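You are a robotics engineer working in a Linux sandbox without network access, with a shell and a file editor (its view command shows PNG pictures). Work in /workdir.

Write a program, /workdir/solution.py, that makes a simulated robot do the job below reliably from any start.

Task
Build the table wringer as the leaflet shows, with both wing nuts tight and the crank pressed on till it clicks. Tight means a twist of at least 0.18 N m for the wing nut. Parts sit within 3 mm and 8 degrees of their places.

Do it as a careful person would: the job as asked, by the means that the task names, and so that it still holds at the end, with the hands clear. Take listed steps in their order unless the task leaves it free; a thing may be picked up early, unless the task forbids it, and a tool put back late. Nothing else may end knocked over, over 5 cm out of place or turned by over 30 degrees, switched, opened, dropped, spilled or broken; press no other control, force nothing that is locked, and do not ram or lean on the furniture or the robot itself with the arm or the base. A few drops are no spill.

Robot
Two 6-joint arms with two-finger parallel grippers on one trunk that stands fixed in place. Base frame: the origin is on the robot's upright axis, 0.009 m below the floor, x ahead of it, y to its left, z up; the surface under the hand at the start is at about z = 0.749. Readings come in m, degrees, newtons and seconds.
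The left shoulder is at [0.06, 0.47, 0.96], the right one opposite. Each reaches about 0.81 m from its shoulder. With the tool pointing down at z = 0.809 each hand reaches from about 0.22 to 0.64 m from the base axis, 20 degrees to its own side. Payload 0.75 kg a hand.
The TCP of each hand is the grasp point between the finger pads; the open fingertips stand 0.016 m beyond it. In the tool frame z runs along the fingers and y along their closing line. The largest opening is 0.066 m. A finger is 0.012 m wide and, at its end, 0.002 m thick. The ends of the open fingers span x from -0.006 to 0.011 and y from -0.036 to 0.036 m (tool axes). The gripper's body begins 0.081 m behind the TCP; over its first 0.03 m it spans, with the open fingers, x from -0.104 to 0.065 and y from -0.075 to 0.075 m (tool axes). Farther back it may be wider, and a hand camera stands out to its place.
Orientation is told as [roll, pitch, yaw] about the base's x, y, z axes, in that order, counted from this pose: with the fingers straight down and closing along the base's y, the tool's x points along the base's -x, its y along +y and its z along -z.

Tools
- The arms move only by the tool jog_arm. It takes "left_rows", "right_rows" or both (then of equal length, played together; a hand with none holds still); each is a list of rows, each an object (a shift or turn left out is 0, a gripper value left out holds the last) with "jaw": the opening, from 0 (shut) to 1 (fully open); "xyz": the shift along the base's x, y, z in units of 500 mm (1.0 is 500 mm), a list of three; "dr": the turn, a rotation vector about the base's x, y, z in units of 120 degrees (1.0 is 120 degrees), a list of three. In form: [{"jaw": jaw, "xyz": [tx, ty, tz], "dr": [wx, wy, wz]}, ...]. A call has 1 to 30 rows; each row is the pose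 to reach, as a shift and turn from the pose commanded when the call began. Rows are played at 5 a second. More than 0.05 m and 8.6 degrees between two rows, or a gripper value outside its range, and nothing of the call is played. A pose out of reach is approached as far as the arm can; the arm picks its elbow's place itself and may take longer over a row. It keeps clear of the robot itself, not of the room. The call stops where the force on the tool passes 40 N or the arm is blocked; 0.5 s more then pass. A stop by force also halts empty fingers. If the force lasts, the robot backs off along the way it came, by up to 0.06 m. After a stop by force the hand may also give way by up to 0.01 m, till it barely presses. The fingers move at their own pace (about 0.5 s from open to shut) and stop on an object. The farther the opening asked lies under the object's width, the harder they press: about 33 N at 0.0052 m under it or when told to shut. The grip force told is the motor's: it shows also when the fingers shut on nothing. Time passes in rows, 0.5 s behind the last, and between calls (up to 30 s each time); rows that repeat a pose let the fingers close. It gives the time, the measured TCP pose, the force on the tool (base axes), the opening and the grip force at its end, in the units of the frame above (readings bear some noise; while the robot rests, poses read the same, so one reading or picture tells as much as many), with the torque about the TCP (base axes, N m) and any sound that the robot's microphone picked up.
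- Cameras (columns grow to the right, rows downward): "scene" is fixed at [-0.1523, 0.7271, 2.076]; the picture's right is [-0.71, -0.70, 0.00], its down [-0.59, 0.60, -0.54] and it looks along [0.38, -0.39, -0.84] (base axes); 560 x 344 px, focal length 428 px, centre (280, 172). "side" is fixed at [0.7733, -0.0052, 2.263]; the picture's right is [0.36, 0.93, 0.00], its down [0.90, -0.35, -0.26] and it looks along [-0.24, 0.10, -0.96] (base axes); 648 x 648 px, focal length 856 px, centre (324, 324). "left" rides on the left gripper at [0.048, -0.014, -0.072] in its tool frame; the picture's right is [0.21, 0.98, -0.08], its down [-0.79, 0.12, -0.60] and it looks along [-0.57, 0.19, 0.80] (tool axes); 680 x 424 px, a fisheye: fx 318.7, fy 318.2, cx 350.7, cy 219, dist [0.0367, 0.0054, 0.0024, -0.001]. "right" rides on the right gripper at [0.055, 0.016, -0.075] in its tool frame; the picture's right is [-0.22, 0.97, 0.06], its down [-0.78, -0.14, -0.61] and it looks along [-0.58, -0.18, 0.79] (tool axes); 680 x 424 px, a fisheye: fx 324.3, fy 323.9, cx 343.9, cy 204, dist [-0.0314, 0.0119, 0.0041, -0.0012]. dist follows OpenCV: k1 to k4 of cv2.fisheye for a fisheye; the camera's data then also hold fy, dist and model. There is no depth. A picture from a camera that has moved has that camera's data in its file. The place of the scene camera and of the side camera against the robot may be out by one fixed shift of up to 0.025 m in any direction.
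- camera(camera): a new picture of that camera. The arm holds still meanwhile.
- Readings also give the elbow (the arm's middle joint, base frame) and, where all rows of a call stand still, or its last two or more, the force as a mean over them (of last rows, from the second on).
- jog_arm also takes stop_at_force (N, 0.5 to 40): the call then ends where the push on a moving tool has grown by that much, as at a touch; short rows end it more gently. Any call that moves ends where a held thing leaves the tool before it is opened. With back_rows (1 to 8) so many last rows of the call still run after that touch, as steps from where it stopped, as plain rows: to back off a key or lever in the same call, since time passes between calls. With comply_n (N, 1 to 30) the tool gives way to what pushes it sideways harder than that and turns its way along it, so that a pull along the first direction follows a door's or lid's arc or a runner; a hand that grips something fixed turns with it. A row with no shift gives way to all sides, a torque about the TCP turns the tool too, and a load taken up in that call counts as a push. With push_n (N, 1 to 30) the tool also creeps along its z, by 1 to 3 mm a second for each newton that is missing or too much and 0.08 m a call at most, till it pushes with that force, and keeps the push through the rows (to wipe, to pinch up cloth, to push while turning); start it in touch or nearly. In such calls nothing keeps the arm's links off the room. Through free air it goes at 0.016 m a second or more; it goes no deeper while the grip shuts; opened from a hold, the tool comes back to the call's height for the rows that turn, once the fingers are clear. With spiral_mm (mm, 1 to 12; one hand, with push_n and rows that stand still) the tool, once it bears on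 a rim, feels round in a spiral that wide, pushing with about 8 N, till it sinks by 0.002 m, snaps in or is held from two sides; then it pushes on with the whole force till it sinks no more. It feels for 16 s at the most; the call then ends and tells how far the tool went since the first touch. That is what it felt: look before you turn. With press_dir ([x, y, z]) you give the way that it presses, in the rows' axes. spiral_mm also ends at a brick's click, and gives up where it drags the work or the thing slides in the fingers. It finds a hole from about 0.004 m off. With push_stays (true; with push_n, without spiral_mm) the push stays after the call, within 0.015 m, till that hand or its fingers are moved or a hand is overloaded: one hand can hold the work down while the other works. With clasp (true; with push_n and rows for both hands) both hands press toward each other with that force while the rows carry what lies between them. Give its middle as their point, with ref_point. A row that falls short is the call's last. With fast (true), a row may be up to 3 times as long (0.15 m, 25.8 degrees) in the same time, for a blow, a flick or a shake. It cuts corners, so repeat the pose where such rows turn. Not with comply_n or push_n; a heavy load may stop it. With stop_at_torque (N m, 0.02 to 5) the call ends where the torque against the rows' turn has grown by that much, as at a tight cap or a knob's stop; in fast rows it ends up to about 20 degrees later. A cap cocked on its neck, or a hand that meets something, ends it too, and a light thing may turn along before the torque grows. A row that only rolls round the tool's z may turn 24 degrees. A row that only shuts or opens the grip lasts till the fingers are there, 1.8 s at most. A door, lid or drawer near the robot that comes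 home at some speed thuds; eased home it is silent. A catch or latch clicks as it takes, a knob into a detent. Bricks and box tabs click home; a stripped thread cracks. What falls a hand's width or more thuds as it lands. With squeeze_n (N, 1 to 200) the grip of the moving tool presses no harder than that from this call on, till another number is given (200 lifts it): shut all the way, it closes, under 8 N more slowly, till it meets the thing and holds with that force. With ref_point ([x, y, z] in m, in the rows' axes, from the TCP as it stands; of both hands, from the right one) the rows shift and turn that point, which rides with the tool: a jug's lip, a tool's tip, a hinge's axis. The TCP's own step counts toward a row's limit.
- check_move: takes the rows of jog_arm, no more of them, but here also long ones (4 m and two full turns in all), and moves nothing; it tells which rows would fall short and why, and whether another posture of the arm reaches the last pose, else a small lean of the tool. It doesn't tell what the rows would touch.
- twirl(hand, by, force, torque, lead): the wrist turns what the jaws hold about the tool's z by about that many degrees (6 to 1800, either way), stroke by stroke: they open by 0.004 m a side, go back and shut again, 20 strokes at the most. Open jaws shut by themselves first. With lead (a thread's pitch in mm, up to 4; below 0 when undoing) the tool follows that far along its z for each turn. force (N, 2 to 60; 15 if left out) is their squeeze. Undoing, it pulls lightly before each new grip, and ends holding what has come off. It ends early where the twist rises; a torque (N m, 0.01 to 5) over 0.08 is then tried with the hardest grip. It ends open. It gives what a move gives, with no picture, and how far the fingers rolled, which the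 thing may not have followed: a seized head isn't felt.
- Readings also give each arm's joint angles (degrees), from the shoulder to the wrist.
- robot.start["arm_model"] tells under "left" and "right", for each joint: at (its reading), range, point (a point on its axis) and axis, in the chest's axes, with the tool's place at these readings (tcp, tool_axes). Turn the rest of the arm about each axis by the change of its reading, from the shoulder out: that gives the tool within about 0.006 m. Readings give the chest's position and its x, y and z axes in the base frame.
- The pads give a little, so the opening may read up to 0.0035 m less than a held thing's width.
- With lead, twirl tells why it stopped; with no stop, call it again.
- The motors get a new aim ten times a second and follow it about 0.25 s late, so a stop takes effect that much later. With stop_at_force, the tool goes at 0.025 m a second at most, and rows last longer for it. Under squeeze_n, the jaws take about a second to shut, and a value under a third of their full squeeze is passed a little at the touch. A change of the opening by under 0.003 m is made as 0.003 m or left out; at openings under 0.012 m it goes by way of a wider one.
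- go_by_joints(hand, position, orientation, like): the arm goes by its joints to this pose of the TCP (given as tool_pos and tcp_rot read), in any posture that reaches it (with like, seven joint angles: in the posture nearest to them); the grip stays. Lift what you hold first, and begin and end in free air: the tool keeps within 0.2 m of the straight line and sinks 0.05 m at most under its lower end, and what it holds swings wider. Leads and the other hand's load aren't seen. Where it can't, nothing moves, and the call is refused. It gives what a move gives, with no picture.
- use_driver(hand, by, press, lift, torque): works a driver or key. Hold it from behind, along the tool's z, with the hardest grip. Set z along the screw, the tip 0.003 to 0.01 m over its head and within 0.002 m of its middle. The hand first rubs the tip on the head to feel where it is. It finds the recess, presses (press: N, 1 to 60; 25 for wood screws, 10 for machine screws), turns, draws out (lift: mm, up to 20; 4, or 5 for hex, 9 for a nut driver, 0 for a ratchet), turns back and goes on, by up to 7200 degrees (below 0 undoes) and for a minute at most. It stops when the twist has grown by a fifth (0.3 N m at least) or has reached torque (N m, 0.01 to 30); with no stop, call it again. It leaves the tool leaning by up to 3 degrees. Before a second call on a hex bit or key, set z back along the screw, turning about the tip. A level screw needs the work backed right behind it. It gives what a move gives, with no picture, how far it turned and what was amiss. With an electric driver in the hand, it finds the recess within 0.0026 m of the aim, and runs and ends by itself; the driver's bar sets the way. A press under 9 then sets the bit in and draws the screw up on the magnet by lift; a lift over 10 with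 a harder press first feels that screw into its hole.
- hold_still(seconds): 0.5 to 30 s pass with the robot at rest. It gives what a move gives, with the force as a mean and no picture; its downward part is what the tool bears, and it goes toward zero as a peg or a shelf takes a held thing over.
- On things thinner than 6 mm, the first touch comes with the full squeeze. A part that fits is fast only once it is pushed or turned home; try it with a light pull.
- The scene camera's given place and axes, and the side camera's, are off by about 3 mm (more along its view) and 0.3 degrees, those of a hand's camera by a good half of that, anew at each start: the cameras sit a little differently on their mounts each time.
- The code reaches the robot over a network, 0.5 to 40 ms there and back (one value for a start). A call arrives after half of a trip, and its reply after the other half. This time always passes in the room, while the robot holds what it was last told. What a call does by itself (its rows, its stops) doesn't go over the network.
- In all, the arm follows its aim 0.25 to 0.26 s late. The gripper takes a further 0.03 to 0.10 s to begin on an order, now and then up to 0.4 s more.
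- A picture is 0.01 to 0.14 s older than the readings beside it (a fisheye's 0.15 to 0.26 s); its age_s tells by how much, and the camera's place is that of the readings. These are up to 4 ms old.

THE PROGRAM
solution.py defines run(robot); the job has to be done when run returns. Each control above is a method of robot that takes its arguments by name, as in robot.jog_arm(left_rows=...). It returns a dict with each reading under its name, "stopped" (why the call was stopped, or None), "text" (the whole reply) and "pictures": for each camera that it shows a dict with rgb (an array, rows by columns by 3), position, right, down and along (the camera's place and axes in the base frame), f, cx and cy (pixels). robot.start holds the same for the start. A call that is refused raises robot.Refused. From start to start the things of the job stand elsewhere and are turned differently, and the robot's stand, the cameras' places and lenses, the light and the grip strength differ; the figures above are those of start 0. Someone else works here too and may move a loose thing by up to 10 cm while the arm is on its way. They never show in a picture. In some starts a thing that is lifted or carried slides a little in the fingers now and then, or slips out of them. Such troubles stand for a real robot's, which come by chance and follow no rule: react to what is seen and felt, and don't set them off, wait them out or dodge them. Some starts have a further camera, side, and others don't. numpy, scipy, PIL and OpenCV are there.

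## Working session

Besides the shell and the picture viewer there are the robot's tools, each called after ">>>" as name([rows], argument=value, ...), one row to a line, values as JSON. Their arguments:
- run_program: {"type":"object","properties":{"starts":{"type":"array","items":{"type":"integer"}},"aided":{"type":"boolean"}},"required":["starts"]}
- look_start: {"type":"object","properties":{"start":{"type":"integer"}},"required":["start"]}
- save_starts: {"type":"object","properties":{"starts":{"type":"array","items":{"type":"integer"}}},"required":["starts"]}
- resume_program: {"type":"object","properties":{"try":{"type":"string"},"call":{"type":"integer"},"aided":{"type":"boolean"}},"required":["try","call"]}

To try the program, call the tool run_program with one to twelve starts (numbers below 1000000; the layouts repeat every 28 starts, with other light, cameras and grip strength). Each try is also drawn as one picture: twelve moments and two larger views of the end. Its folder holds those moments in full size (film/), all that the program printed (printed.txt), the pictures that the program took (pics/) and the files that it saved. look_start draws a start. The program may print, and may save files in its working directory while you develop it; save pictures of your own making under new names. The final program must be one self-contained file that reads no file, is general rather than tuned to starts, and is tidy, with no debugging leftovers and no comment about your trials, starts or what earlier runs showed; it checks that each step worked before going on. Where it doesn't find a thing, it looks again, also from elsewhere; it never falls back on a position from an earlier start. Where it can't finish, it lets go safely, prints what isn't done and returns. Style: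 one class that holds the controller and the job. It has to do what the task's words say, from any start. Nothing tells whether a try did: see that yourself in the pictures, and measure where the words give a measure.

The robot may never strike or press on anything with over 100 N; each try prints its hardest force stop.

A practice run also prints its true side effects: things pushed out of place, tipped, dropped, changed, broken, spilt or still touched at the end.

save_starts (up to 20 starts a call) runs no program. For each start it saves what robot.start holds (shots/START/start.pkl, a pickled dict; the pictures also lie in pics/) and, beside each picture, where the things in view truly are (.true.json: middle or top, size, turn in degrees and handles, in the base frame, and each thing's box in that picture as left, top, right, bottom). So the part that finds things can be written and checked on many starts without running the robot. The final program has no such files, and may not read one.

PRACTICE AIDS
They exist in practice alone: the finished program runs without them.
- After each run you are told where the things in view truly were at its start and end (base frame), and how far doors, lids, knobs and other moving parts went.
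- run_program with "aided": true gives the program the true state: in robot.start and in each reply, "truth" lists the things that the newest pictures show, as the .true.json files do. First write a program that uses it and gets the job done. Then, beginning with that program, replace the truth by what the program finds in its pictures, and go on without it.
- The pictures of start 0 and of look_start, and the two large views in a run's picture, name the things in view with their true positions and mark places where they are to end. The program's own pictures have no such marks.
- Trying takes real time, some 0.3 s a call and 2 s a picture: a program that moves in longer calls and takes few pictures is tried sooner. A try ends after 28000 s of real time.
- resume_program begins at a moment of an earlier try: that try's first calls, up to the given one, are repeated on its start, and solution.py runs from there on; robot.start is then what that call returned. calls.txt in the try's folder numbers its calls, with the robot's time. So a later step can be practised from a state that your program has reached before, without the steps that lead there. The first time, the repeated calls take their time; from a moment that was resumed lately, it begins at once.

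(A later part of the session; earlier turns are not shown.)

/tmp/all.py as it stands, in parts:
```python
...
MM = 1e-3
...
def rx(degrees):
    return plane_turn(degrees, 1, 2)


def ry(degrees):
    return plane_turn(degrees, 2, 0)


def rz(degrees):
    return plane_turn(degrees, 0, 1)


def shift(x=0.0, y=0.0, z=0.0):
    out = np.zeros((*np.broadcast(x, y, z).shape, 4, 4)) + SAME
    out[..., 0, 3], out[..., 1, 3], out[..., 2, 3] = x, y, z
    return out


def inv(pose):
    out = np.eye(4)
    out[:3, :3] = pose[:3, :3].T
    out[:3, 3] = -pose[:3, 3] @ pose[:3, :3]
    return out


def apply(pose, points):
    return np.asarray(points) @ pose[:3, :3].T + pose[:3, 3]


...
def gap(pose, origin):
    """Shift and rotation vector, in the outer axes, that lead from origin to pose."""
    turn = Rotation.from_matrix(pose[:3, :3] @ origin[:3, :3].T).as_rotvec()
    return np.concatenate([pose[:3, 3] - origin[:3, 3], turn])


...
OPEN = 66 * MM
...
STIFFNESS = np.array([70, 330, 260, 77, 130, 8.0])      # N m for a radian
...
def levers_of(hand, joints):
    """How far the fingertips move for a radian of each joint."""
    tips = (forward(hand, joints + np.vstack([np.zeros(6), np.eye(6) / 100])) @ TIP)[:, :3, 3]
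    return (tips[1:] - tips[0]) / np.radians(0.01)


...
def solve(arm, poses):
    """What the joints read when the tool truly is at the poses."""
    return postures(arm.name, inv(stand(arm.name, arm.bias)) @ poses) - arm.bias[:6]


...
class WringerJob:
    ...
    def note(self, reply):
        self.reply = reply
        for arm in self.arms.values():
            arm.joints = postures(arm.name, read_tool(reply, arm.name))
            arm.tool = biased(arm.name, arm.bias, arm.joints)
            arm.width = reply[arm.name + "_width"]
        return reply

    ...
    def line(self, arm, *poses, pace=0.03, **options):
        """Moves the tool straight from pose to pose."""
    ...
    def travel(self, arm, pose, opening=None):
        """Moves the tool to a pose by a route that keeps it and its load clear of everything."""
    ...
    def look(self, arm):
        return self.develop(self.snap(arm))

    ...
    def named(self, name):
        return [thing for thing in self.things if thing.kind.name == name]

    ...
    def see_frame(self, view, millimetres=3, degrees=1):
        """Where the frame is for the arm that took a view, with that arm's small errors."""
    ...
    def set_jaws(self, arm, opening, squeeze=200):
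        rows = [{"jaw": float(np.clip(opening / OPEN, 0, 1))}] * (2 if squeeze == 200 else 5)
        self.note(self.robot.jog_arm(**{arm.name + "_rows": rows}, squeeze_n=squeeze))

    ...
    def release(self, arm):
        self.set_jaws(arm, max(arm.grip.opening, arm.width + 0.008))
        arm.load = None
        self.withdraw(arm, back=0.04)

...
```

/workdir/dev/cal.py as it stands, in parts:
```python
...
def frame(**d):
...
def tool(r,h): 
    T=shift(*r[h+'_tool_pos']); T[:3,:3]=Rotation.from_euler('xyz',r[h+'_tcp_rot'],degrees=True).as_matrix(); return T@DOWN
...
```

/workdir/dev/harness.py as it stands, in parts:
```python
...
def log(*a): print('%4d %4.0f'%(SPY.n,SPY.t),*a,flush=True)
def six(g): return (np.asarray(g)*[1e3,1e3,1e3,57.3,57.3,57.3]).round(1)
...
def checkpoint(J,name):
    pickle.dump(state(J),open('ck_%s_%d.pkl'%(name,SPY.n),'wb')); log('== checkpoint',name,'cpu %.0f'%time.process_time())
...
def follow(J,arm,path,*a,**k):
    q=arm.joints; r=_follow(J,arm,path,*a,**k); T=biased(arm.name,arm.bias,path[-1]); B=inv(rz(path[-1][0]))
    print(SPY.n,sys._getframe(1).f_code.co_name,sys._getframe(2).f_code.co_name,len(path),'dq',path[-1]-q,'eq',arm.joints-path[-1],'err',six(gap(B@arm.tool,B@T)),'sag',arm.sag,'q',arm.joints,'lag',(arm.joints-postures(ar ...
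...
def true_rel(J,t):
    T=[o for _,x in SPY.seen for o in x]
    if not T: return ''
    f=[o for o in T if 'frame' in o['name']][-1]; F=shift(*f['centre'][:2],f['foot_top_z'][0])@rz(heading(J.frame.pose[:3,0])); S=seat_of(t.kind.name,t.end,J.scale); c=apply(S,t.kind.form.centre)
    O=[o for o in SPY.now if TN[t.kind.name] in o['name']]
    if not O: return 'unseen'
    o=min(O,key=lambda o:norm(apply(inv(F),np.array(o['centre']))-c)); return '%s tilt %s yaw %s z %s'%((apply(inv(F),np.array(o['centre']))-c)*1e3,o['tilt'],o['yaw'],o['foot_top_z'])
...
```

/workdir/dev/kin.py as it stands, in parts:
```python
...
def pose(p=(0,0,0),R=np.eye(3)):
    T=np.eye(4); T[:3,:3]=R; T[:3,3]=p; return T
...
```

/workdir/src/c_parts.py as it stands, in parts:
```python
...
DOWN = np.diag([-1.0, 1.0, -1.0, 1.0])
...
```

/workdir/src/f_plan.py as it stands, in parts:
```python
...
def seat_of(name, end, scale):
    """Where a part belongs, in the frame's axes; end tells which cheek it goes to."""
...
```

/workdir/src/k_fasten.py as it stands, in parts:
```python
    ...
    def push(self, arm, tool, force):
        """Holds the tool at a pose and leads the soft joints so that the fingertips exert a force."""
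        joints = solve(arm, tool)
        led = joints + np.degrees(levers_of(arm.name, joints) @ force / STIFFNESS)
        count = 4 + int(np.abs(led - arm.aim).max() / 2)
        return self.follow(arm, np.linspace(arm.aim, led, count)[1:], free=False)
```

```bash
cd /workdir && dev/lo 040; tail -4 runs/040*/calls.txt; sed -n 1,140p src/f_plan.py
```

```text
1116 1630 resumed /workdir/runs/030_start48/ck_in_1116.pkl
1118 1632 7 [3.5, -8.2, 2.1] [-0.19, -0.04, 0.15] [-0.8 -1.3 1 0.5 0 0.5] [0.1 21.3 36.8] tilt 90 y [0.4 [0.9 
1120 1633 (6, -0.002) [-5.0, 2.3, -2.7] [-0.35, -0.02, -0.02] [1.3 -2.2 2.6 -0.1 5.2 0.3] [3.3 21.1 34.8] tilt 94 y [0.4 [0.4 0
1122 1634 (10, -0.002) [-6.5, 2.6, -2.0] [-0.44, -0.12, 0.15] [1.3 -2.3 2.9 0.6 7.7 1.1] [4.2 20.7 33.8] tilt 94 y [0.4 [0.4 0
1124 1635 (10, 0.01) [-14.6, 8.7, 1.2] [-0.24, -0.12, 0.1] [3.1 -1.3 3.1 0.1 9.3 2.5] [4.6 21.6 32.8] tilt 94 y [0.4 [0.9 
1126 1636 (10, 0.025) [-29.6, 14.8, 7.0] [-0.11, -0.07, 0.17] [4 -0.8 3.2 -1.1 10.6 4.4] [5 22.5 31.8] tilt 94 y [1.7 0 [1.8 
1128 1638 (14, 0.025) [-29.5, 13.9, 7.7] [-0.54, -0.09, 0.49] [5 -0.8 3.6 -0.5 12.8 5.8] [5.9 22.1 30.8] tilt 94 y [1.7 0 [1.8 
1130 1639 (14, 0.005) [3.5, -5.2, -2.3] [-0.38, -0.05, 0.59] [5 -1.2 3.4 0.8 12 2 ] [6.4 20.8 30.8] tilt 94 y [1.7 0 [2.2 0
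1132 1641 (0, 0.002) [3.7, -2.6, -1.6] [0.03, -0.01, -0.09] [4.8 -1.7 2.3 0 0 -0.6] [6.4 20.8 35.8] tilt 87 y [1.7 0 [2.2 0
1134 1642 7 [-5.0, -3.5, -1.2] [0.08, 0.04, -0.09] [3.5 -1.1 2.3 -0.4 0.1 0.2] [4.6 21.6 35.8] tilt 87 y [1.3 [0.9 
1135 1644 STOP jog_arm stopped in row 5 (left hand): the arm was blocked; the commanded pose is now the measured one
1136 1644 28 [-3.8, 1.6, 3.1] [0.11, 0.04, 0.09] [-5 -1.2 1.3 -0.2 0.9 1.4] [-4.5 23.2 31.8] tilt 90 y [-4 [-4.5 
1137 1645 STOP jog_arm stopped in row 5 (left hand): the arm was blocked (hand on something outside); the commanded pose is now the measured one
1137 1645 TEXT heard: snap
1138 1645 34 [-3.2, 0.6, 4.3] [-0.03, 0.01, 0.02] [-9.1 0.3 -0.3 0.6 0.2 1 ] [-5.4 23.6 32.8] tilt 90 y [-4 [-4.5 
1138 1645 == checkpoint end cpu 1
1135 1643.5 s jog_arm
1136 1643.5 s camera
1137 1645.0 s jog_arm
1138 1645.0 s camera


# ---------------------------------------------------------------- room on the table

CELL, MAP_CORNER, MAP_SIZE = 2.5 * MM, np.array([-0.1, -1.0]), np.array([460, 880])
MARGINS = np.array([1.5, 4, 7, 12, 20, 32]) * MM


def level(pose, height):
    """The pose with the same place and heading that stands upright at a height."""
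    return shift(*pose[:2, 3], height) @ rz(heading(pose[:3, 0]))


def grid(step, height):
    x, y = np.mgrid[0.17:0.9:step, -0.85:1.1:step]
    return np.dstack([x, y, np.full_like(x, height)])


def middle(thing):
    return apply(thing.pose, thing.kind.form.centre)


def corners_of(thing):
    return apply(thing.pose, thing.kind.form.corners)


def berth(points, corners):
    """How far, seen from above, points lie outside the hull of some corners."""
    sides = ConvexHull(corners[:, :2]).equations
    return (points[..., :2] @ sides[:, :2].T + sides[:, 2]).max(-1)


def sketch(form, count=60):
    """A few points spread over a shape's edges."""
    points = np.vstack([form.corners, form.points, form.rims[:, :3] - form.rims[:, 6:7] * [0, 0, 1]
                        * np.abs(form.rims[:, 3:4])])
    chosen, far = [], norm(points - form.centre)
    while len(chosen) < count and far.max() > 0.011:
        chosen.append(points[far.argmax()])
        far = np.minimum(far if len(chosen) > 1 else np.inf, norm(points - chosen[-1]))
    return np.array(chosen)


def cells_of(points):
    return np.clip((points[..., :2] - MAP_CORNER) / CELL + 0.5, 0, MAP_SIZE - 1).astype(np.int32)


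def relief(bodies, table):
    """Heights of the table, the robot's stand and the bodies, widened by each of the margins."""
    x, y = MAP_CORNER[:, None, None] + CELL * np.mgrid[:MAP_SIZE[0], :MAP_SIZE[1]]
    heights = np.where((x < 0.18) & (np.abs(y) < 0.64), 0.85, table).astype(np.float32)
    heights[np.hypot(x - 0.06, np.abs(y) - 0.47) < 0.085] = 1.0
    for form, pose in bodies:
        cells = cells_of(apply(pose, form.corners))
        area = tuple(slice(a, b + 1) for a, b in zip(cells.min(0), cells.max(0)))
        eye = apply(pose, form.centre) + [0, 0, 60]
        beams = unit(np.dstack([x[area], y[area], 0 * x[area] + table]).reshape(-1, 3) - eye)
        top = eye[2] + cast(form, apply(inv(pose), eye), beams @ pose[:3, :3])[0] * beams[:, 2]
        heights[area] = np.maximum(heights[area], top.reshape(x[area].shape))
    discs = [np.uint8(np.hypot(*np.mgrid[-13:14, -13:14]) <= m / CELL + 0.5) for m in MARGINS]
    return Record(table=table, tops=np.dstack([cv2.dilate(heights, disc) for disc in discs])
                  .reshape(-1, len(MARGINS)))


def headroom(ground, points):
    """For each set of points and each margin, the least height above the relief."""
    cells = cells_of(points)
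    tops = ground.tops[cells[..., 0] * MAP_SIZE[1] + cells[..., 1]]
    return (points[..., 2:].astype(np.float32) - tops).min(-2)


def finger_points(opening):
    sections = [(16, -2.6, 7.6, 0, 2), (8, -5.4, 9.2, 1, 5.5), (0, -8.2, 10.8, 1.5, 9),
                (-12, -12.5, 13.2, 3, 14), (-30, -19, 17, 4, 22), (-44, -25, 26, 3, 31),
                (-62, -31, 28, 3, 35)]
    return np.array([(x, side * (opening / MM / 2 + y), z) for z, x0, x1, y0, y1 in sections
                     for side in SIDES for x, y in ((x0, y0), (x0, y1), (x1, y0), (x1, y1),
                                                    ((x0 + x1) / 2, y1))]) * MM


def palm_points():
    across = np.interp(np.linspace(-108, 72, 9), [-108, -45, 45, 72], [32, 77, 77, 36])
    points = [(x, y, -60) for x in (32, 51, 70) for y in (-34, -12, 12, 34)]
    for x, half in zip(np.linspace(-108, 72, 9), across):
        points += [(x, y, -78) for y in np.linspace(-half, half, round(half / 11) + 1)]
        points += [(x, side * half, z) for side in SIDES for z in (-112, -145)]
    return np.array(points) * MM


PALM = palm_points()


def arm_points(tools, joints):
    """Points on the gripper's body and under the forearm."""
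    waist, slope = np.radians(joints[..., 0]), np.radians(joints[..., 1] + joints[..., 2])
    along = np.stack([np.cos(waist) * np.sin(slope), np.sin(waist) * np.sin(slope), np.cos(slope)], -1)
    aside = np.stack([-np.sin(waist), np.cos(waist), 0 * waist], -1)
    axes = np.stack([along, aside, np.cross(aside, along)], -2)
    forearm = np.array([(-back, y, 0.04) for back in np.arange(0, 0.23, 0.028) for y in (-0.03, 0, 0.03)])
    wrist = apply_each(tools, np.array([[0, 0, -HAND]]))
    return np.concatenate([apply_each(tools, PALM), wrist + forearm @ axes], -2)


def effort(arm, tools, opening, ground, rise=0.04):
    """How awkward it is for an arm to bring its tool to each pose; infinite where it cannot."""
    joints = solve(arm, tools)
    room = np.minimum(leeway(joints), leeway(solve(arm, shift(z=rise) @ tools)) + 2)
    cost = np.where(room > 0, 4 * np.exp(-np.maximum(room, 0) / 6) + 2 * (1 + tools[..., 2, 2]), np.inf)
    can = np.isfinite(cost)
    fingers = headroom(ground, apply_each(tools[can], finger_points(opening))) > -1.5 * MM
    cost[can] += np.array([np.inf, 3, 1, 0.3, 0, 0, 0])[fingers.sum(-1)]
    can = np.isfinite(cost)
    body = headroom(ground, arm_points(tools[can], joints[can])) > MARGINS * 0.7
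    cost[can] += np.array([np.inf, 8, 3, 1.2, 0.4, 0, 0])[body.sum(-1)]
    return cost


def grip_efforts(arms, kind, poses, ground, rise=0.04):
    """Efforts by arm, grip, pose and twin for holding a thing at some poses."""
    twins = np.reshape(poses, (-1, 1, 4, 4)) @ kind.twins
    return np.array([[effort(arm, twins @ grip.pose, grip.opening, ground, rise) + grip.cost
                      + slant_cost(kind, twins @ grip.pose) for grip in kind.grips] for arm in arms])


def slant_cost(kind, tools):
    """The fingers close level, unless they hold something round."""
    round_thing = "roller" in kind.name or kind.name == "crank"
    return np.where(round_thing | (np.abs(tools[..., 2, 1]) < 0.25), 0, np.inf)


def relay(arms, thing, stops, final, ground, later, must_stop):
    """The first leg of the easiest way to get a thing into a grip from which it can be seated.

    final holds the effort of seating by arm and grip; on the way the thing may be put down at
    any of the stops, for another grip or the other arm.
    """
    here = grip_efforts(arms, thing.kind, thing.pose, ground)[:, :, 0] + thing.grudges
    onward = final + (np.inf if must_stop else 0)
    if (here.min(-1) + onward).min() > 9:
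        there = grip_efforts(arms, thing.kind, stops.poses, later)
```

```bash
cd /workdir && cat > dev/x4.py <<'EOF'
RESUME=['/workdir/runs/030_start48/ck_in_1116.pkl']
def main(J):
    arm=J.arms['left']; base=J.base; seat=J.crank_seat
    t=J.named('crank')[0]; R=J.named('cream roller')[0]; G=J.named('grey roller')[0]
    def say(f):
        F=J.reply['left_ft_force']; left=gap(inv(base)@arm.tool@arm.hold,seat); SPY.camera(camera='left')
        log(f,F,six(left),true_rel(J,t)[:26],true_rel(J,R)[:6],true_rel(J,G)[:6])
    def here(): return base@shift(x=gap(inv(base)@arm.tool@arm.hold,seat)[0])@seat
    def led(f,d):
        q=solve(arm,here()@inv(arm.hold))
        return q+np.degrees(levers_of('left',q)@(-base[:3,0]*f-[0,0,d])/STIFFNESS)
    def go(*A): J.follow(arm,np.array([led(*a) for a in A]),free=False); say(max(A))
    J.push(arm,base@seat@inv(arm.hold),-base[:3,0]*7); say(7)
    go((7,10),(7,20),(7,30))
    for f in (14,17,20,23):
        go((f,30),(f,30),(f,30),(7,30))
        if 'snap' in J.reply['text']: break
    go((3,15),(0,0))
    go((-4,0),(-7,0)); go((-9,0),); go((-11,0),); go((0,0),)
    go((5,6),(7,12)); go((14,12),(14,12),(7,12)); go((18,12),(18,12),(7,12)); go((7,20),(7,30))
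    for f in (21,25,29): go((f,30),(f,30),(7,30))
EOF
dev/mk dev/harness.py dev/x4.py
```

```text
(no output)
```

>>> resume_program(try="030_start48", call=1116, aided=true)

```text
start 48: the program ran to its end; ended at 1650 s after 36 calls; force stops 0; side effects: wringer crank is still touched; picture: runs/041_start48/film.png
truly, at the start (base frame, m): green wringer frame middle [0.625, 0.071, 0.834], turned -78.0 degrees; white drip pan middle [0.607, 0.304, 0.745], turned -162.0 degrees; wooden bearing block middle [0.528, 0.549, 0.746], turned -169.0 degrees; wooden bearing block middle [0.617, -0.125, 0.746], turned 109.0 degrees; brass pressure block middle [0.424, -0.209, 0.758], turned 139.0 degrees; brass pressure block middle [0.51, -0.143, 0.758], turned -35.0 degrees; red rubber buffer middle [0.447, 0.414, 0.746], turned -173.0 degrees; red rubber buffer middle [0.463, -0.323, 0.746], turned 8.0 degrees; cream drive roller middle [0.481, 0.07, 0.761], turned -7.0 degrees; grey top roller middle [0.403, 0.076, 0.761], turned 177.0 degrees; green top bar middle [0.753, 0.5, 0.743], turned -87.0 degrees; wing nut middle [0.534, -0.306, 0.744], turned -90.0 degrees; wing nut middle [0.577, -0.162, 0.744], turned 31.0 degrees; green wringer crank middle [0.614, -0.315, 0.749], turned 16.0 degrees; wooden roller rest middle [0.438, 0.075, 0.75], turned -93.0 degrees
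truly, at the end (base frame, m): green wringer frame middle [0.5, 0.503, 0.834], turned -72.0 degrees; white drip pan middle [0.501, 0.502, 0.753], turned -72.0 degrees; wooden bearing block middle [0.538, 0.382, 0.802], turned 108.0 degrees; wooden bearing block middle [0.461, 0.624, 0.802], turned -72.0 degrees; brass pressure block middle [0.539, 0.382, 0.874], turned 108.0 degrees; brass pressure block middle [0.462, 0.624, 0.874], turned -72.0 degrees; cream drive roller middle [0.5, 0.5, 0.813], turned -162.0 degrees; grey top roller middle [0.498, 0.51, 0.851], turned -162.0 degrees; green top bar middle [0.5, 0.504, 0.912], turned -72.0 degrees; wing nut middle [0.557, 0.388, 0.929], turned -147.0 degrees; wing nut middle [0.48, 0.629, 0.929], turned -124.0 degrees; green wringer crank middle [0.585, 0.33, 0.78], turned 19.0 degrees; wooden roller rest middle [0.434, 0.076, 0.75], turned -93.0 degrees; masking tape middle [0.957, 0.507, 0.749], turned -137.0 degrees
```

```bash
cd /workdir && dev/lo 041; sed -n 140,300p src/f_plan.py
```

```text
1116 1630 resumed /workdir/runs/030_start48/ck_in_1116.pkl
1118 1632 7 [3.5, -8.2, 2.1] [-0.8 -1.3 1 0.5 0 0.5] [0.1 21.3 36.8] tilt 90 y [0.4 [0.9 
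1120 1633 (7, 30) [8.3, -9.7, 23.4] [-1.3 0.2 -1.9 -0.2 -0.2 -0.1] [-1 23.9 32.8] tilt 90 y [-0.1 [0.4 0
1122 1634 (14, 30) [6.0, -7.1, 14.3] [-3.1 -0.4 -1.3 -0.7 -0.2 0.1] [-2.3 23.4 31.8] tilt 90 y [-1.4 [-0.5 
1124 1636 (17, 30) [-0.9, -1.9, 13.8] [-4.5 -1.2 -1.4 -0.9 -0.1 0.3] [-3.6 22.8 31.8] tilt 90 y [-2.7 [-2.8 
1126 1637 (20, 30) [4.5, -7.2, 13.4] [-5.9 -0.8 -1.5 -0.9 -0.1 0.2] [-4.5 23.2 31.8] tilt 90 y [-4 [-3.7 
1127 1638 STOP jog_arm stopped in row 4 (left hand): the arm was blocked (hand on something outside); the commanded pose is now the measured one
1128 1638 (23, 30) [-0.2, -1.0, 4.0] [-8.6 -0.9 -0.3 -0.3 0.3 0.1] [-8 22.5 32.8] tilt 90 y [-7.2 [-6.9 
1130 1639 (3, 15) [-3.9, 0.5, -0.7] [-8.4 -0.4 0.1 -0.3 0.5 -0.2] [-6.7 23 32.8] tilt 90 y [-7.2 [-7.2 
1132 1640 (-4, 0) [1.4, 3.5, -1.9] [-1 -1.6 0.2 -0.2 0 -1.3] [0.1 21.3 32.8] tilt 90 y [-7.2 [-7.2 
1134 1641 (-9, 0) [-5.1, 4.8, 0.8] [16.8 -8.7 -0.5 -0.1 -0.6 -2.3] [18.2 12.7 32.8] tilt 89 y [-7.2 [-7.2 
1136 1642 (-11, 0) [-4.3, 3.5, 0.7] [50 -21.8 -1 -0.5 -0.9 -4.4] [52 -2.4 32.8] tilt 89 y [-7.2 [-7.2 
1138 1643 (0, 0) [-4.9, 4.9, 1.2] [45.9 0.2 -3.7 -0.7 0.4 0 ] [46.2 22.8 28.8] tilt 90 y [-7.2 [-7.2 
1140 1644 (7, 12) [0.3, -0.7, 0.2] [17 6.5 -22.3 -2.7 1.5 3.4] [16.4 31.9 8.8] tilt 91 y [-7.2 [-7.2 
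1142 1645 (14, 12) [11.2, -5.0, -12.9] [-1.9 -0.9 -33.6 -4.2 2.8 0.8] [-0.6 24.8 -5.2] tilt 92 y [-8.5 [-8.2 
1144 1646 (18, 12) [2.4, -4.9, -14.1] [-11 -10.1 -33.6 -4.3 2.4 -0.1] [0.3 19.1 -4.2] tilt 92 y [-8.5 [-8.2 
1146 1647 (7, 30) [22.6, -15.6, 1.7] [-10.9 -10.5 -35.3 -4.7 2.4 -2.4] [1.4 16.4 -5.2] tilt 92 y [-8.5 [-8.2 
1148 1648 (21, 30) [12.6, -11.0, -3.7] [-13.5 -12.7 -35.8 -4.8 2.1 -1.7] [1 15.5 -6.2] tilt 92 y [-9.4 [-8.2 
1149 1649 STOP jog_arm stopped in row 3 (left hand): the arm was blocked (hand on something outside); the commanded pose is now the measured one
1150 1649 (25, 30) [-0.7, 1.0, 0.2] [-16.2 -14 -35.4 -5.2 3.7 -2.7] [1 15.5 -7.2] tilt 93 y [-8.1 [-7.8 
1151 1650 STOP jog_arm stopped in row 3 (left hand): the arm was blocked (hand on something outside); the commanded pose is now the measured one
1152 1650 (29, 30) [-1.6, 0.5, -0.3] [-25 -18.4 -35.4 -5.3 3.9 -1.5] [0.8 12.4 -7.2] tilt 94 y [-8.5 [-7.2 
1152 1650 == checkpoint end cpu 1
        there = grip_efforts(arms, thing.kind, stops.poses, later)
        holding, least = final, there.min(-1)
        for _ in range(4):
            lying_there = (least + holding[..., None]).min((0, 1))[stops.settles]
            through = least + lying_there + stops.costs + 5
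            holding = np.minimum(final, through.min(-1, initial=np.inf))
        onward = np.minimum(onward, through.min(-1, initial=np.inf))
    total = here + onward[..., None]
    a, g, t = np.unravel_index(total.argmin(), total.shape)
    if np.isinf(total.min()):
        raise Setback("no grip is within reach")
    leg = Record(arm=arms[a], grip=thing.kind.grips[g], twin=thing.kind.twins[t], choice=(a, g),
                 stop=None, lifts=True, cost=total.min())
    if must_stop or onward[a, g] < final[a, g]:
        i = through[a, g].argmin()
        twin = thing.kind.twins[there[a, g, i].argmin()]
        leg.stop, leg.settled = stops.poses[i] @ twin, stops.poses[stops.settles[i]]
    return leg


def odd_pinch(arms, thing, ground):
    """The easiest way to pinch a small thing about its middle, whichever way it is turned."""
    points, best = apply(thing.pose, sketch(thing.kind.form)), Record(cost=np.inf)
    boss = {"wing nut": (0, 0, 0.007), "crank": (0, 0, 0.013)}.get(thing.kind.name)
    centre = apply(thing.pose, boss or thing.kind.form.centre)
    points = points[norm(points - centre) < 0.036]
    for yaw in range(0, 360, 15):
        extent = apply(rz(-yaw), points - centre)[:, 1]
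        opening = min(np.ptp(extent) + 0.009, OPEN)
        tools = (shift(*centre) @ rz(yaw) @ shift(y=(extent.min() + extent.max()) / 2)
                 @ ry(np.arange(-50, 51, 10)) @ DOWN @ inv(TIP))
        for arm in arms:
            costs = effort(arm, tools, opening, ground, 0.02) + 30 * opening
            if costs.min() < best.cost:
                grip = Record(pose=inv(thing.pose) @ tools[costs.argmin()], width=None, opening=opening)
                best = Record(arm=arm, grip=grip, twin=SAME, stop=None, lifts=True, cost=costs.min())
    if np.isinf(best.cost):
        raise Setback("no hand can get at it")
    return best


def bar_slide(arms, bar, ground, plot):
    """A way to slide the bar by a corner of its head to where it can be lifted by its middle."""
    scale, centre, legs = bar.kind.form.high[0] / 155, middle(bar), []
    steps = [np.append(rz(way)[:3, 0] * length, [0, 0, turn]) for way in range(0, 360, 30)
             for length in (0.05, 0.1, 0.15) for turn in (0, 0.5, -0.5)]
    paths = np.array([[moved(bar.pose, t * step) for t in (0.2, 0.4, 0.6, 0.8, 1)] for step in steps])
    points = apply_each(paths, sketch(bar.kind.form) * [1, 1, 0])
    stops = paths[(headroom(ground, points)[..., 1] > -0.005).all(1) & within(points, plot, 0).all((1, 2)), -1]
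    onward = np.minimum(grip_efforts(arms, bar.kind, stops, ground).min((0, 1, 3)), 100 * stops[:, 0, 3])
    lugs = [grip for x in SIDES for y in SIDES for grip in pinches((x * CHEEK, y * 26, 7.5), rz(90), 40)]
    for arm, grip in ((arm, grip) for grip in sized(lugs, scale / MM) for arm in arms):
        costs = effort(arm, np.vstack([[bar.pose], stops]) @ grip.pose, grip.opening, ground, 0.01)
        legs += [Record(arm=arm, grip=grip, twin=SAME, stop=stop, lifts=False, cost=cost)
                 for stop, cost in zip(stops, costs[0] + costs[1:] + onward) if np.isfinite(cost)]
    if not legs:
        raise Setback("no hand can get at it")
    return min(legs, key=lambda leg: leg.cost + 5 * norm(leg.stop[:3, 3] - centre))


def free_stops(kind, ground, plot, lies=1, count=500):
    """Poses on the bare table in which a thing may be put down, most of them between the arms."""
    dice = np.random.default_rng(0)
    x, y, yaw, luck = dice.uniform([0.2, -0.5, 0, 0], [0.75, 1, 360, 1], (60 * count, 4)).T
    nearer, farther = (np.hypot(x - 0.06, np.abs(y) + side * 0.47) for side in (-1, 1))
    keep = (nearer < 0.66) & ((farther < 0.7) | (luck < (0.12 if kind.small else 1)))
    places = shift(x[keep], y[keep], ground.table) @ rz(yaw[keep])
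    lies = [(lie, 0) for lie in kind.lies[:lies + (kind.name in ("crank", "wing nut"))]]
    if "roller" in kind.name:
        lies = [(shift(z=kind.form.high[2]), 4)]
    points = np.vstack([apply(lie, sketch(kind.form)) for lie, _ in lies]) * [1, 1, 0]
    points = apply_each(places, np.vstack([points, points[:24] * [1, 0.2, 0]]))
    free = (headroom(ground, points) > -2 * MM).sum(1) * within(points, plot, 0.04 * kind.small).all(1)
    chosen = np.flatnonzero(free >= 4 + kind.small)[:count * 2 // len(kind.twins) // len(lies)]
    settles = list(range(len(lies)))
    if kind.name == "wing nut":
        for lean in (10, -10, 18, -18):
            lies.append((shift(z=abs(lean) * 0.125 * MM) @ ry(lean), (lean / 12) ** 2))
            settles.append(1)
    return Record(poses=np.vstack([places[chosen] @ lie for lie, _ in lies]),
                  costs=np.concatenate([(6 - free[chosen]) * 0.7 + cost for _, cost in lies]),
                  settles=np.concatenate([np.arange(len(chosen)) + i * len(chosen) for i in settles]))


def raised(arm, joints, height):
    """The posture with the tool that much higher, drawn in as far as the arm's reach demands."""
    if not height:
        return joints
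    pose = shift(z=height) @ forward(arm.name, joints)
    wrist = pose[:3, 3] - HAND * pose[:3, 2] - SHOULDER[arm.name]
    most = np.sqrt(max(0.598 ** 2 - wrist[2] ** 2, 0.01))
    pose[:2, 3] -= unit(wrist[:2]) * max(0, norm(wrist[:2]) - most)
    return np.clip(postures(arm.name, pose), JOINT_LOW, JOINT_HIGH)


def safest_route(arm, goal, carried, ground):
    """Postures from the arm's aim to the goal that keep the hand and its load off the relief."""
    heights, best = (0, 0.04, 0.1, 0.17, 0.26), (np.inf, None)
    ups, downs = ([raised(arm, joints, height) for height in heights
                   if not height or forward(arm.name, joints)[2, 3] + height < ground.table + 0.42]
                  for joints in (arm.aim, goal))

    def leg(a, b):
        path = np.linspace(a, b, 2 + int(norm((b - a) * [1, 1, 0.6, 0.4, 0.4, 0.3]) / 1.5))
        tools = biased(arm.name, arm.bias, path)
        points = np.concatenate([apply_each(tools, carried), arm_points(tools, path)], 1)
        risk = np.array([400, 60, 25, 10, 4, 2, 1])[(headroom(ground, points) > MARGINS).sum(1)]
        return (risk[1:] + risk[:-1]) @ norm(np.diff(points, axis=0)).max(1), list(path[1:])

    climbs, descents = ([leg(a, b) for a, b in zip(ups, ups[1:])],
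                        [leg(b, a) for a, b in zip(downs, downs[1:])])
    for i, j in np.ndindex(len(ups), len(downs)):
        legs = [*climbs[:i], leg(ups[i], downs[j]), *descents[:j][::-1]]
        cost = sum(cost for cost, _ in legs)
        if cost < best[0]:
            best = cost, [arm.aim, *(joints for _, path in legs for joints in path)]
    return np.array(best[1])


def seat_of(name, end, scale):
    """Where a part belongs, in the frame's axes; end tells which cheek it goes to."""
    x, y, z = {"pan": (0, 0, 7), "bearing": (CHEEK, 0, SLOT_FLOOR), "cream roller": (0, 0, 80.5),
               "grey roller": (0, 0, 120.5), "brass block": (CHEEK, 0, 125.5),
               "buffer": (CHEEK, 0, 160), "bar": (0, 0, POST_TOP),
               "wing nut": (CHEEK, STUD, POST_TOP + 14), "crank": (160, 0, 80.5)}[name]
    return shift(*np.array([x * end, y, z]) * scale * MM) @ ry(90 * (name == "crank"))


def turns_at_seat(name):
    """The turns about its own z that a part is free to have at its seat."""
    return rz(np.arange(0, 360, 15)) if name in ("wing nut", "crank") else SAME[None]


def short_of(name, seat, distance):
    """The pose in which a part has that far left to go to its seat, in the frame's axes."""
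    return (shift(x=distance) if name == "crank" else shift(z=distance)) @ seat


def misfit(name, pose, place):
    """The gap from a place to a part's pose in the frame's axes, but for the turn that is free."""
    if name in ("pan", "bearing", "brass block", "bar"):
        return gap(pose, place)
    axis = 0 if "roller" in name else 2
    return np.append((pose - place)[:3, 3], np.cross(place[:3, axis], pose[:3, axis]))


def sits(error):
    return norm(error[:3]) < 2.6 * MM and norm(error[3:]) < np.radians(6)


# Heights above its seat at which a part is lined up, first meets the wringer, and is let go.
STAGES = {"pan": (14, 6, 0), "bearing": (127, 119.7, 62), "cream roller": (112, 92, 0),
          "grey roller": (72, 52, 0), "brass block": (61, 54.2, 0), "buffer": (26, 11.5, 0),
          "bar": (33, 26.3, 0), "wing nut": (19, 12.3, 0), "crank": (44, 20, 0)}
```

```bash
cd /workdir
cat > dev/x4.py <<'EOF'
RESUME=['/workdir/runs/030_start48/ck_in_1116.pkl']
def main(J):
    arm=J.arms['left']; base=J.base; seat=J.crank_seat; k=J.scale
    t=J.named('crank')[0]; R=J.named('cream roller')[0]; G=J.named('grey roller')[0]
    def say(f):
        F=J.reply['left_ft_force']; J.look(arm); w=arm.width*500
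        log(f,F,*[apply(inv(base)@arm.tool,np.array([-2.6,s*w,16])*MM)*1e3/k for s in(-1,1)],true_rel(J,t)[:34],true_rel(J,R)[:6],true_rel(J,G)[:6])
    def here(): return base@shift(x=gap(inv(base)@arm.tool@arm.hold,seat)[0])@seat@inv(arm.hold)
    J.push(arm,base@seat@inv(arm.hold),-base[:3,0]*5); say(5); J.push(arm,here(),-base[:3,0]*1)
    J.set_jaws(arm,arm.width+.005); J.note(J.robot.hold_still(seconds=2)); say('open'); J.set_jaws(arm,0); say('shut')
    for f in (3,6,0): J.push(arm,here(),-base[:3,0]*f); say(f)
    J.release(arm); t.pose=J.frame.pose@seat_of('crank',1,k); say('free'); checkpoint(J,'free')
    def clamp(x=0,y=0,z=0,s=1,lean=65):
        return base@shift(*np.array([125*k+x,s*y,85.5*k+z])*MM)@rx(s*lean)@ry(2)@rz(s*(-90-5))@DOWN@shift(2.6*MM,s*OPEN/2,-16*MM)
    T=clamp(); log(T[:3,0],[apply(inv(base)@T,np.array([-2.6,s*33,16])*MM)*1e3/k for s in(-1,1)],solve(arm,T))
    J.travel(arm,clamp(-2,-65,30),OPEN); base=J.see_frame(J.look(arm))
    for y,z in ((-52,20),(-44,14),(-38,10)): J.line(arm,clamp(-2,y,z),pace=.005)
    say('before'); J.line(arm,clamp(-2,-24,7),clamp(1,-15,4),clamp(1,1,3),pace=.006,free=False); say('at')
    down=base[:3,:3]@[0,6,-24]
    J.push(arm,clamp(),down); say('down')
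    J.set_jaws(arm,0); say('shut')
    J.set_jaws(arm,OPEN); say('open'); J.push(arm,clamp(z=3),down*0); J.line(arm,clamp(0,-40,15),pace=.01); say('out')
EOF
dev/mk dev/harness.py dev/x4.py; cd dev; python - <<'EOF'
from lib import *
for s in (1,-1):
    T=shift(*np.array([125,0,85.5])*MM)@rx(s*65)@ry(2)@rz(s*(-90-5))@DOWN@shift(2.6*MM,s*OPEN/2,-16*MM)
    print(T[:3,0],T[:3,2],[apply(T,np.array([-2.6,a*33,16])*MM)*1e3 for a in(-1,1)])
EOF
```

```text
[0.09 0.42 0.9 ] [-0.03  0.91 -0.42] [array([125. ,   0. ,  85.5]), array([190.71,  -0.35,  79.32])]
[ 0.09 -0.42  0.9 ] [-0.03 -0.91 -0.42] [array([190.71,   0.35,  79.32]), array([125. ,   0. ,  85.5])]
```

>>> resume_program(try="030_start48", call=1116, aided=true)

```text
start 48: the program ran to its end; ended at 1669 s after 34 calls; force stops 0; side effects: the hand isn't clear of wringer frame; picture: runs/042_start48/film.png
truly, at the start (base frame, m): green wringer frame middle [0.625, 0.071, 0.834], turned -78.0 degrees; white drip pan middle [0.607, 0.304, 0.745], turned -162.0 degrees; wooden bearing block middle [0.528, 0.549, 0.746], turned -169.0 degrees; wooden bearing block middle [0.617, -0.125, 0.746], turned 109.0 degrees; brass pressure block middle [0.424, -0.209, 0.758], turned 139.0 degrees; brass pressure block middle [0.51, -0.143, 0.758], turned -35.0 degrees; red rubber buffer middle [0.447, 0.414, 0.746], turned -173.0 degrees; red rubber buffer middle [0.463, -0.323, 0.746], turned 8.0 degrees; cream drive roller middle [0.481, 0.07, 0.761], turned -7.0 degrees; grey top roller middle [0.403, 0.076, 0.761], turned 177.0 degrees; green top bar middle [0.753, 0.5, 0.743], turned -87.0 degrees; wing nut middle [0.534, -0.306, 0.744], turned -90.0 degrees; wing nut middle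 [0.577, -0.162, 0.744], turned 31.0 degrees; green wringer crank middle [0.614, -0.315, 0.749], turned 16.0 degrees; wooden roller rest middle [0.438, 0.075, 0.75], turned -93.0 degrees
truly, at the end (base frame, m): green wringer frame middle [0.517, 0.484, 0.834], turned -68.0 degrees; white drip pan middle [0.519, 0.483, 0.753], turned -68.0 degrees; wooden bearing block middle [0.566, 0.367, 0.803], turned 112.0 degrees; wooden bearing block middle [0.469, 0.602, 0.802], turned -68.0 degrees; brass pressure block middle [0.565, 0.367, 0.874], turned 112.0 degrees; brass pressure block middle [0.468, 0.601, 0.874], turned -68.0 degrees; red rubber buffer middle [0.564, 0.367, 0.895], turned 123.0 degrees; cream drive roller middle [0.522, 0.475, 0.814], turned -157.0 degrees; grey top roller middle [0.518, 0.485, 0.851], turned -157.0 degrees; green top bar middle [0.518, 0.485, 0.912], turned -68.0 degrees; wing nut middle [0.584, 0.374, 0.929], turned -142.0 degrees; wing nut middle [0.488, 0.608, 0.929], turned -120.0 degrees; green wringer crank middle [0.589, 0.31, 0.788], turned -157.0 degrees; wooden roller rest middle [0.434, 0.076, 0.75], turned -93.0 degrees
```

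```bash
cd /workdir && dev/lo 042; dev/pv 042 -6 -4 -3 -1
```

```text
1116 1630 resumed /workdir/runs/030_start48/ck_in_1116.pkl
1118 1632 5 [1.9, -5.9, 0.8] [170.8 -5.5 67.8] [170.7 12 85.5] [0.1 21.3 36.8] tilt 90 yaw 22.0 [0.4 [0.9 
1122 1637 open [5.1, -4.8, -4.2] [170.3 -5.3 68.1] [170.3 16.1 89.7] [3.9 -6.2 -3.2] tilt 97 yaw 172.0 [0.4 [0 0
1124 1638 shut [4.8, -3.4, 0.7] [170.2 -4.1 69.2] [170.2 13.2 86.6] [4.8 -6.6 -2.2] tilt 95 yaw -178 [0.4 [0.9 
1126 1640 3 [3.9, -5.0, -0.1] [169.3 -4.2 69.1] [169.3 13.1 86.4] [3.9 -6.2 -2.2] tilt 96 yaw -178 [0.4 [0 0
1128 1641 6 [5.1, -7.7, -0.5] [167.5 -4.2 68.9] [167.4 13.1 86.2] [1.6 -6.4 -2.2] tilt 96 yaw -179 [-0.5 [0 0
1130 1642 0 [4.2, -3.2, 0.1] [167.7 -4.2 69.2] [167.6 13.1 86.5] [1.6 -6.4 -2.2] tilt 96 yaw -178 [-0.5 [0 0
1133 1645 free [-0.3, 0.1, -3.0] [188.5 -33.9 94.1] [188.3 -6.8 121.7] [2 -5.5 -2.2] tilt 96 yaw 178.0 [-0.5 [0 0
1133 1645 == checkpoint free cpu 1
1133 1645 [0.4 0.1 0.9] [array([125 , 0 , 85.5]), array([195 , -0.4, 78.9])] [-30.2 37.4 110.6 103.2 49.1 40.6]
1135 1648 frame frame s43 w41 n178 [-3.7 0 -3.7 -0.2 -0.1 -0.1] 
1139 1653 before [-3.6, 1.3, 1.6] [122.5 -40.3 96.4] [192.4 -40.4 89.8] [2 -5.5 -2.2] tilt 96 yaw 178.0 [-0.5 [0 0
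1141 1656 at [-15.9, 3.1, 6.8] [123.9 -2.1 87 ] [193.8 -1.9 80.3] [2.6 -1.4 -2.2] tilt 95 yaw 153.0 [0.8 0 [0.4 0
1143 1658 down [-7.7, -3.2, 22.9] [123.7 -4 81 ] [193.3 -5.7 71.8] [2.5 0.8 -3.2] tilt 96 yaw 120.0 [0.8 0 [0.9 
1144 1664 TEXT heard: snap
1145 1664 shut [-14.9, -2.2, 27.8] [124.2 -4.2 80.2] [184.7 -4.6 73.1] [-3.3 0 0.8] tilt 90 yaw -160 [-1 [-0.9 
1147 1665 open [-7.7, -3.6, 22.3] [122.6 -4.5 80.2] [192.1 -6.6 70.4] [-3.3 0 0.8] tilt 90 yaw -157 [-1 [-0.5 
1150 1669 out [4.4, -1.9, -4.2] [123.2 -41.9 98.7] [193 -42.1 91.9] [-3.3 0 0.8] tilt 90 yaw -157 [-1 [-0.5 
1150 1669 == checkpoint end cpu 1
```

View /tmp/t.jpg

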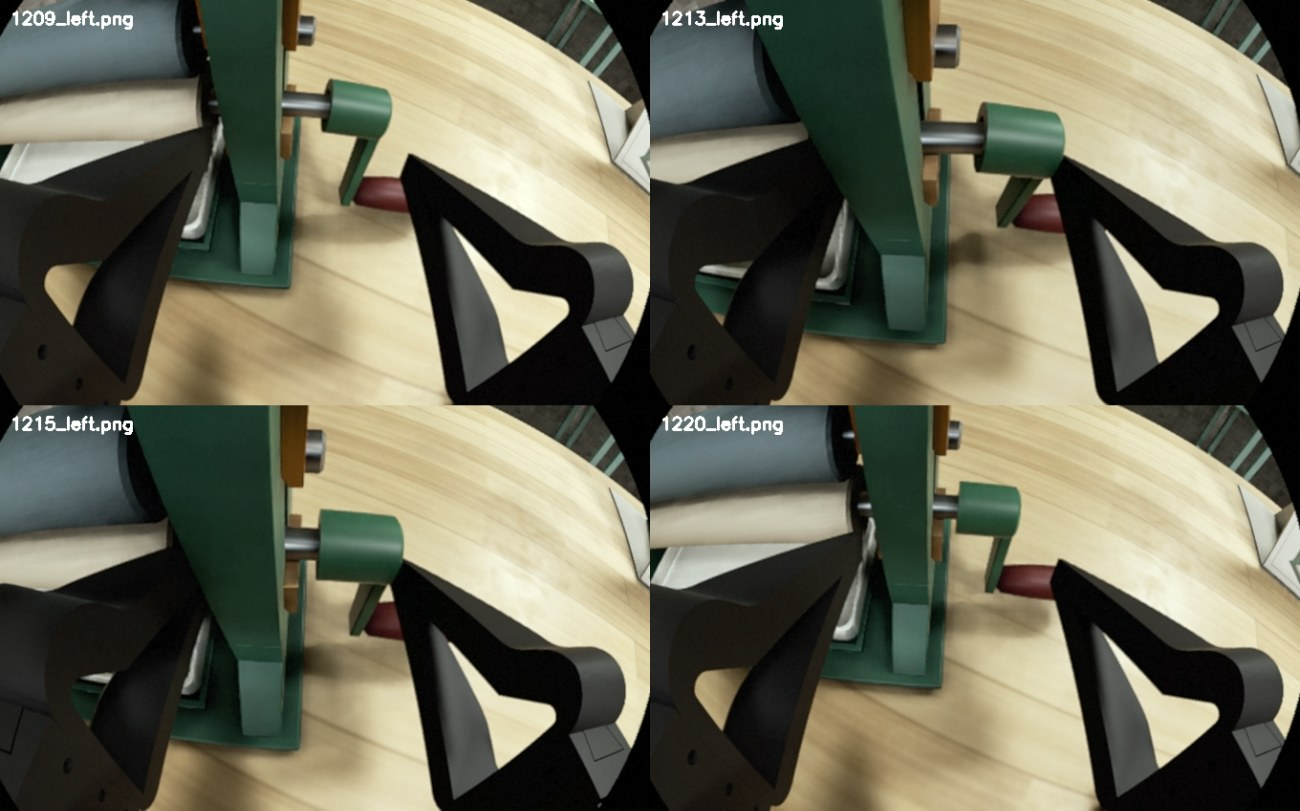

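```bash
cd /workdir && cp dev/x4.py dev/x7.py; for s in 48 33; do echo "=== $s"; awk '/checkpoint pan/{p=1} /checkpoint bea/{p=0} p' runs/019_start$s/out.txt | sed 's/  */ /g; s/\. / /g; s/\[ /[/g; s/-0 /0 /g' | cut -c1-130 | grep -v "lying\|grasp" | head -34; done; tail -22 runs/019_start33/out.txt | cut -c1-150
```

```text
=== 48
 360 509 == checkpoint pan1 cpu 78
 360 509 LEG pan left cost 1.5 at [645.8 658.6 741.6] tilt 15 seat
 370 522 load pan s34 w32 n96 [0.3 0.2 1.1 -2.1 0 0.9] dw -0.4
 372 529 load pan s35 w31 n94 [-0.5 0.3 -1.7 1.2 0.6 -0.6] dw -0.4
 372 529 frame frame s50 w48 n31 [-0.8 -0.3 -0.8 0 0.1 0 ] 
 372 529 lineup pan [3.6 2.8 17.7 2.4 -1.3 0.1] 
 374 531 load pan s34 w30 n96 [-8.7 0.1 2.2 0.1 0.5 -0.3] dw -0.4
 374 531 frame frame s56 w53 n31 [-0.5 -0.2 -1.5 0 0.1 -0.1] 
 374 531 lineup pan [-9.5 0.8 0.8 0.2 -0.5 0.6] 
 376 533 load pan s22 w22 n96 [0.2 0 0.6 0.8 0.2 0 ] dw -0.4
 376 533 frame frame s51 w49 n31 [-0.4 -0.1 -0.9 0 0.1 0 ] 
 376 533 lineup pan [0.3 0.3 -2.8 0.9 -0.8 0.3] 
 377 535 lower 0 pan [-0.6 2.3 4.7 0.2 0 -0.2] 
 378 536 lower -1 pan [-0.5 2.8 5.5 0.3 0 -0.3] 
 383 545 frame frame s42 w35 n296 [-0.9 1.9 -1.8 0.1 0.3 0.1] 
 383 545 seated pan s35 w5 n161 [0.6 -0.7 -1.6 0.1 0 0.6] 
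 383 545 SEAT pan [2.9 0.4 0.3 0.2 -0.1 0.6] [14.3 0.6 3.9] tilt 2 yaw 112.0 z [0.744, 0.767]
 385 548 frame frame s53 w45 n495 [0.4 1 -0.9 0 0.1 0 ] 
 385 548 seated pan s31 w11 n161 [7.7 -8.4 -1.7 -2.2 0.2 0 ] 
 385 548 SEAT pan [11.5 3.1 -0.8 -0.9 -2.1 0 ] [14.3 0.6 3.9] tilt 2 yaw 112.0 z [0.744, 0.767]
 385 548 LEG pan left cost 0.7 at [518.9 477.7 750 ] tilt 2 seat
 393 557 load pan s45 w25 n90 [-0.1 0.3 -0.7 -0.8 0.1 0.3] dw -0.4
 395 559 load pan s44 w25 n89 [0 0 0 -0.1 0 -0.1] dw -0.4
 395 559 frame frame s49 w46 n18 [-0.2 -0.1 0 0 0 0 ] 
 395 559 lineup pan [0.4 0.9 12.6 0 -0.1 0.4] 
 397 560 load pan s44 w25 n89 [0 0 -0.1 -0.2 0.1 0 ] dw -0.4
 397 560 frame frame s55 w50 n21 [0.4 0 1.2 -0.1 0.1 0.1] 
 397 560 lineup pan [-0.3 -0.6 -1.1 0 -0.1 0.2] 
 398 562 lower 0 pan [0.2 2.7 4.3 0.4 0.1 -0.2] 
 399 563 lower -1 pan [0.4 3.4 4.9 0.6 0 -0.3] 
 404 572 frame frame s51 w48 n404 [-0.9 0.6 -0.9 0 0.1 0 ] 
 404 572 seated pan s35 w34 n207 [2.7 1.2 -1.7 0.3 -0.7 -0.1] 
 404 572 SEAT pan [0.8 3.5 -0.8 0.9 -0.1 -0.1] [4.5 5.7 5.9] tilt 0 yaw 112.0 z [0.75, 0.767]
 406 575 frame frame s27 w26 n505 [-1.5 0.5 -1.3 0 0.1 0 ] 
=== 33
 104 160 == checkpoint pan1 cpu 39
 104 160 LEG pan left cost 0.6 at [539.3 652.2 751.6] tilt 15 seat
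 114 172 load pan s26 w25 n120 [-0.7 0 -2.3 3.3 0.9 0 ] dw -0.3
 116 178 load pan s43 w35 n120 [-0.1 0.1 -0.4 -5.8 -0.6 0.7] dw -0.3
 116 178 frame frame s66 w43 n25 [0.3 0.1 -0.1 0 0 0 ] 
 116 178 lineup pan [1.9 -1.7 9.9 -5.7 0 0.6] 
 118 180 load pan s43 w35 n120 [-0.2 -0.2 -0.8 -0.7 -0.1 0.1] dw -0.3
 118 180 frame frame s63 w41 n24 [0.2 0 0 0 0 0 ] 
 118 180 lineup pan [-0.2 -0.1 -0.2 -0.9 -0.2 0.3] 
 119 182 lower 0 pan [0.8 1.3 4.8 0.1 0 -0.2] 
 120 183 lower -1 pan [0.9 1.8 5.9 0.3 0 -0.3] 
 125 192 frame frame s51 w38 n301 [-0.8 1.8 -1.2 0.3 0.1 0 ] 
 125 192 seated pan s34 w25 n208 [-0.6 7 2.2 1.5 0.3 -0.1] 
 125 192 SEAT pan [-5.1 1.4 3.3 0.1 1.3 -0.1] [-5.9 1.3 3.1] tilt 2 yaw -78.0 z [0.755, 0.778]
 127 195 frame frame s38 w36 n416 [0.1 1.1 -2 0.1 0.3 -0.5] 
 127 195 seated pan s29 w29 n247 [0 7 1.7 1.1 -0.4 0.1] 
 127 195 SEAT pan [-5.8 1 3.7 0.9 0.8 0.6] [-5.9 1.3 3.1] tilt 2 yaw -78.0 z [0.755, 0.778]
 127 195 LEG pan left cost 0.7 at [456.1 424.4 767.2] tilt 1 seat
 135 206 load pan s41 w25 n113 [0 0.4 3.8 1.8 0.1 0.1] dw -0.3
 137 207 load pan s45 w25 n114 [0 0.3 1.2 1 0 -0.1] dw -0.3
 137 207 frame frame s63 w42 n24 [-0.4 -0.1 -0.1 0 0 0.1] 
 137 207 lineup pan [0.8 0 13.1 -1 -0.2 0 ] 
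 139 209 load pan s45 w25 n114 [0 0.2 0.7 0.6 0 -0.1] dw -0.3
 139 209 frame frame s60 w40 n24 [0.1 0 0 0 0 0.1] 
 139 209 lineup pan [1.6 -0.8 1.6 -1.5 -0.4 0.1] 
 140 211 lower 0 pan [-0.9 0.6 0 0.4 0.1 0.2] 
 141 212 lower -1 pan [-1.2 0 0.1 0.3 0.2 0.2] 
 146 221 frame frame s43 w40 n318 [1.4 -0.4 -0.7 0 0.1 0.1] 
 146 221 seated pan s32 w31 n281 [2.1 -0.6 -0.8 -0.4 0.3 0.2] 
 146 221 SEAT pan [0.3 0.7 -0.2 -0.3 -0.3 0.1] [0.2 1 0.1] tilt 0 yaw -78.0 z [0.755, 0.772]
 148 224 frame frame s55 w49 n376 [0.2 -1.1 -1.1 0 0 0.1] 
 148 224 seated pan s31 w23 n172 [2.4 -1.8 0 1 -1.2 0.3] 
 148 224 SEAT pan [1.2 2 1 1.4 0.7 0.2] [0.2 1 0.1] tilt 0 yaw -78.0 z [0.755, 0.772]
 150  228 SETBACK no hand can get at it
 152  231 SETBACK no hand can get at it
 154  234 SETBACK no hand can get at it
 156  236 SETBACK no hand can get at it
 158  239 SETBACK no hand can get at it
 160  242 SETBACK no hand can get at it
 162  245 SETBACK no hand can get at it
 164  248 SETBACK no hand can get at it
 166  251 SETBACK no hand can get at it
 168  253 SETBACK no hand can get at it
 170  256 SETBACK no hand can get at it
Traceback (most recent call last):
  File "solution.py", line 2258, in run
    try: main(J)
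         ~~~~^^^
  File "solution.py", line 2268, in main
    J.persist(J.fit_part,t)
    ~~~~~~~~~^^^^^^^^^^^^^^
  File "solution.py", line 2168, in persist
    raise Setback(why)
<run_path>.Setback: no hand can get at it
 172  259 == checkpoint end cpu 53
```

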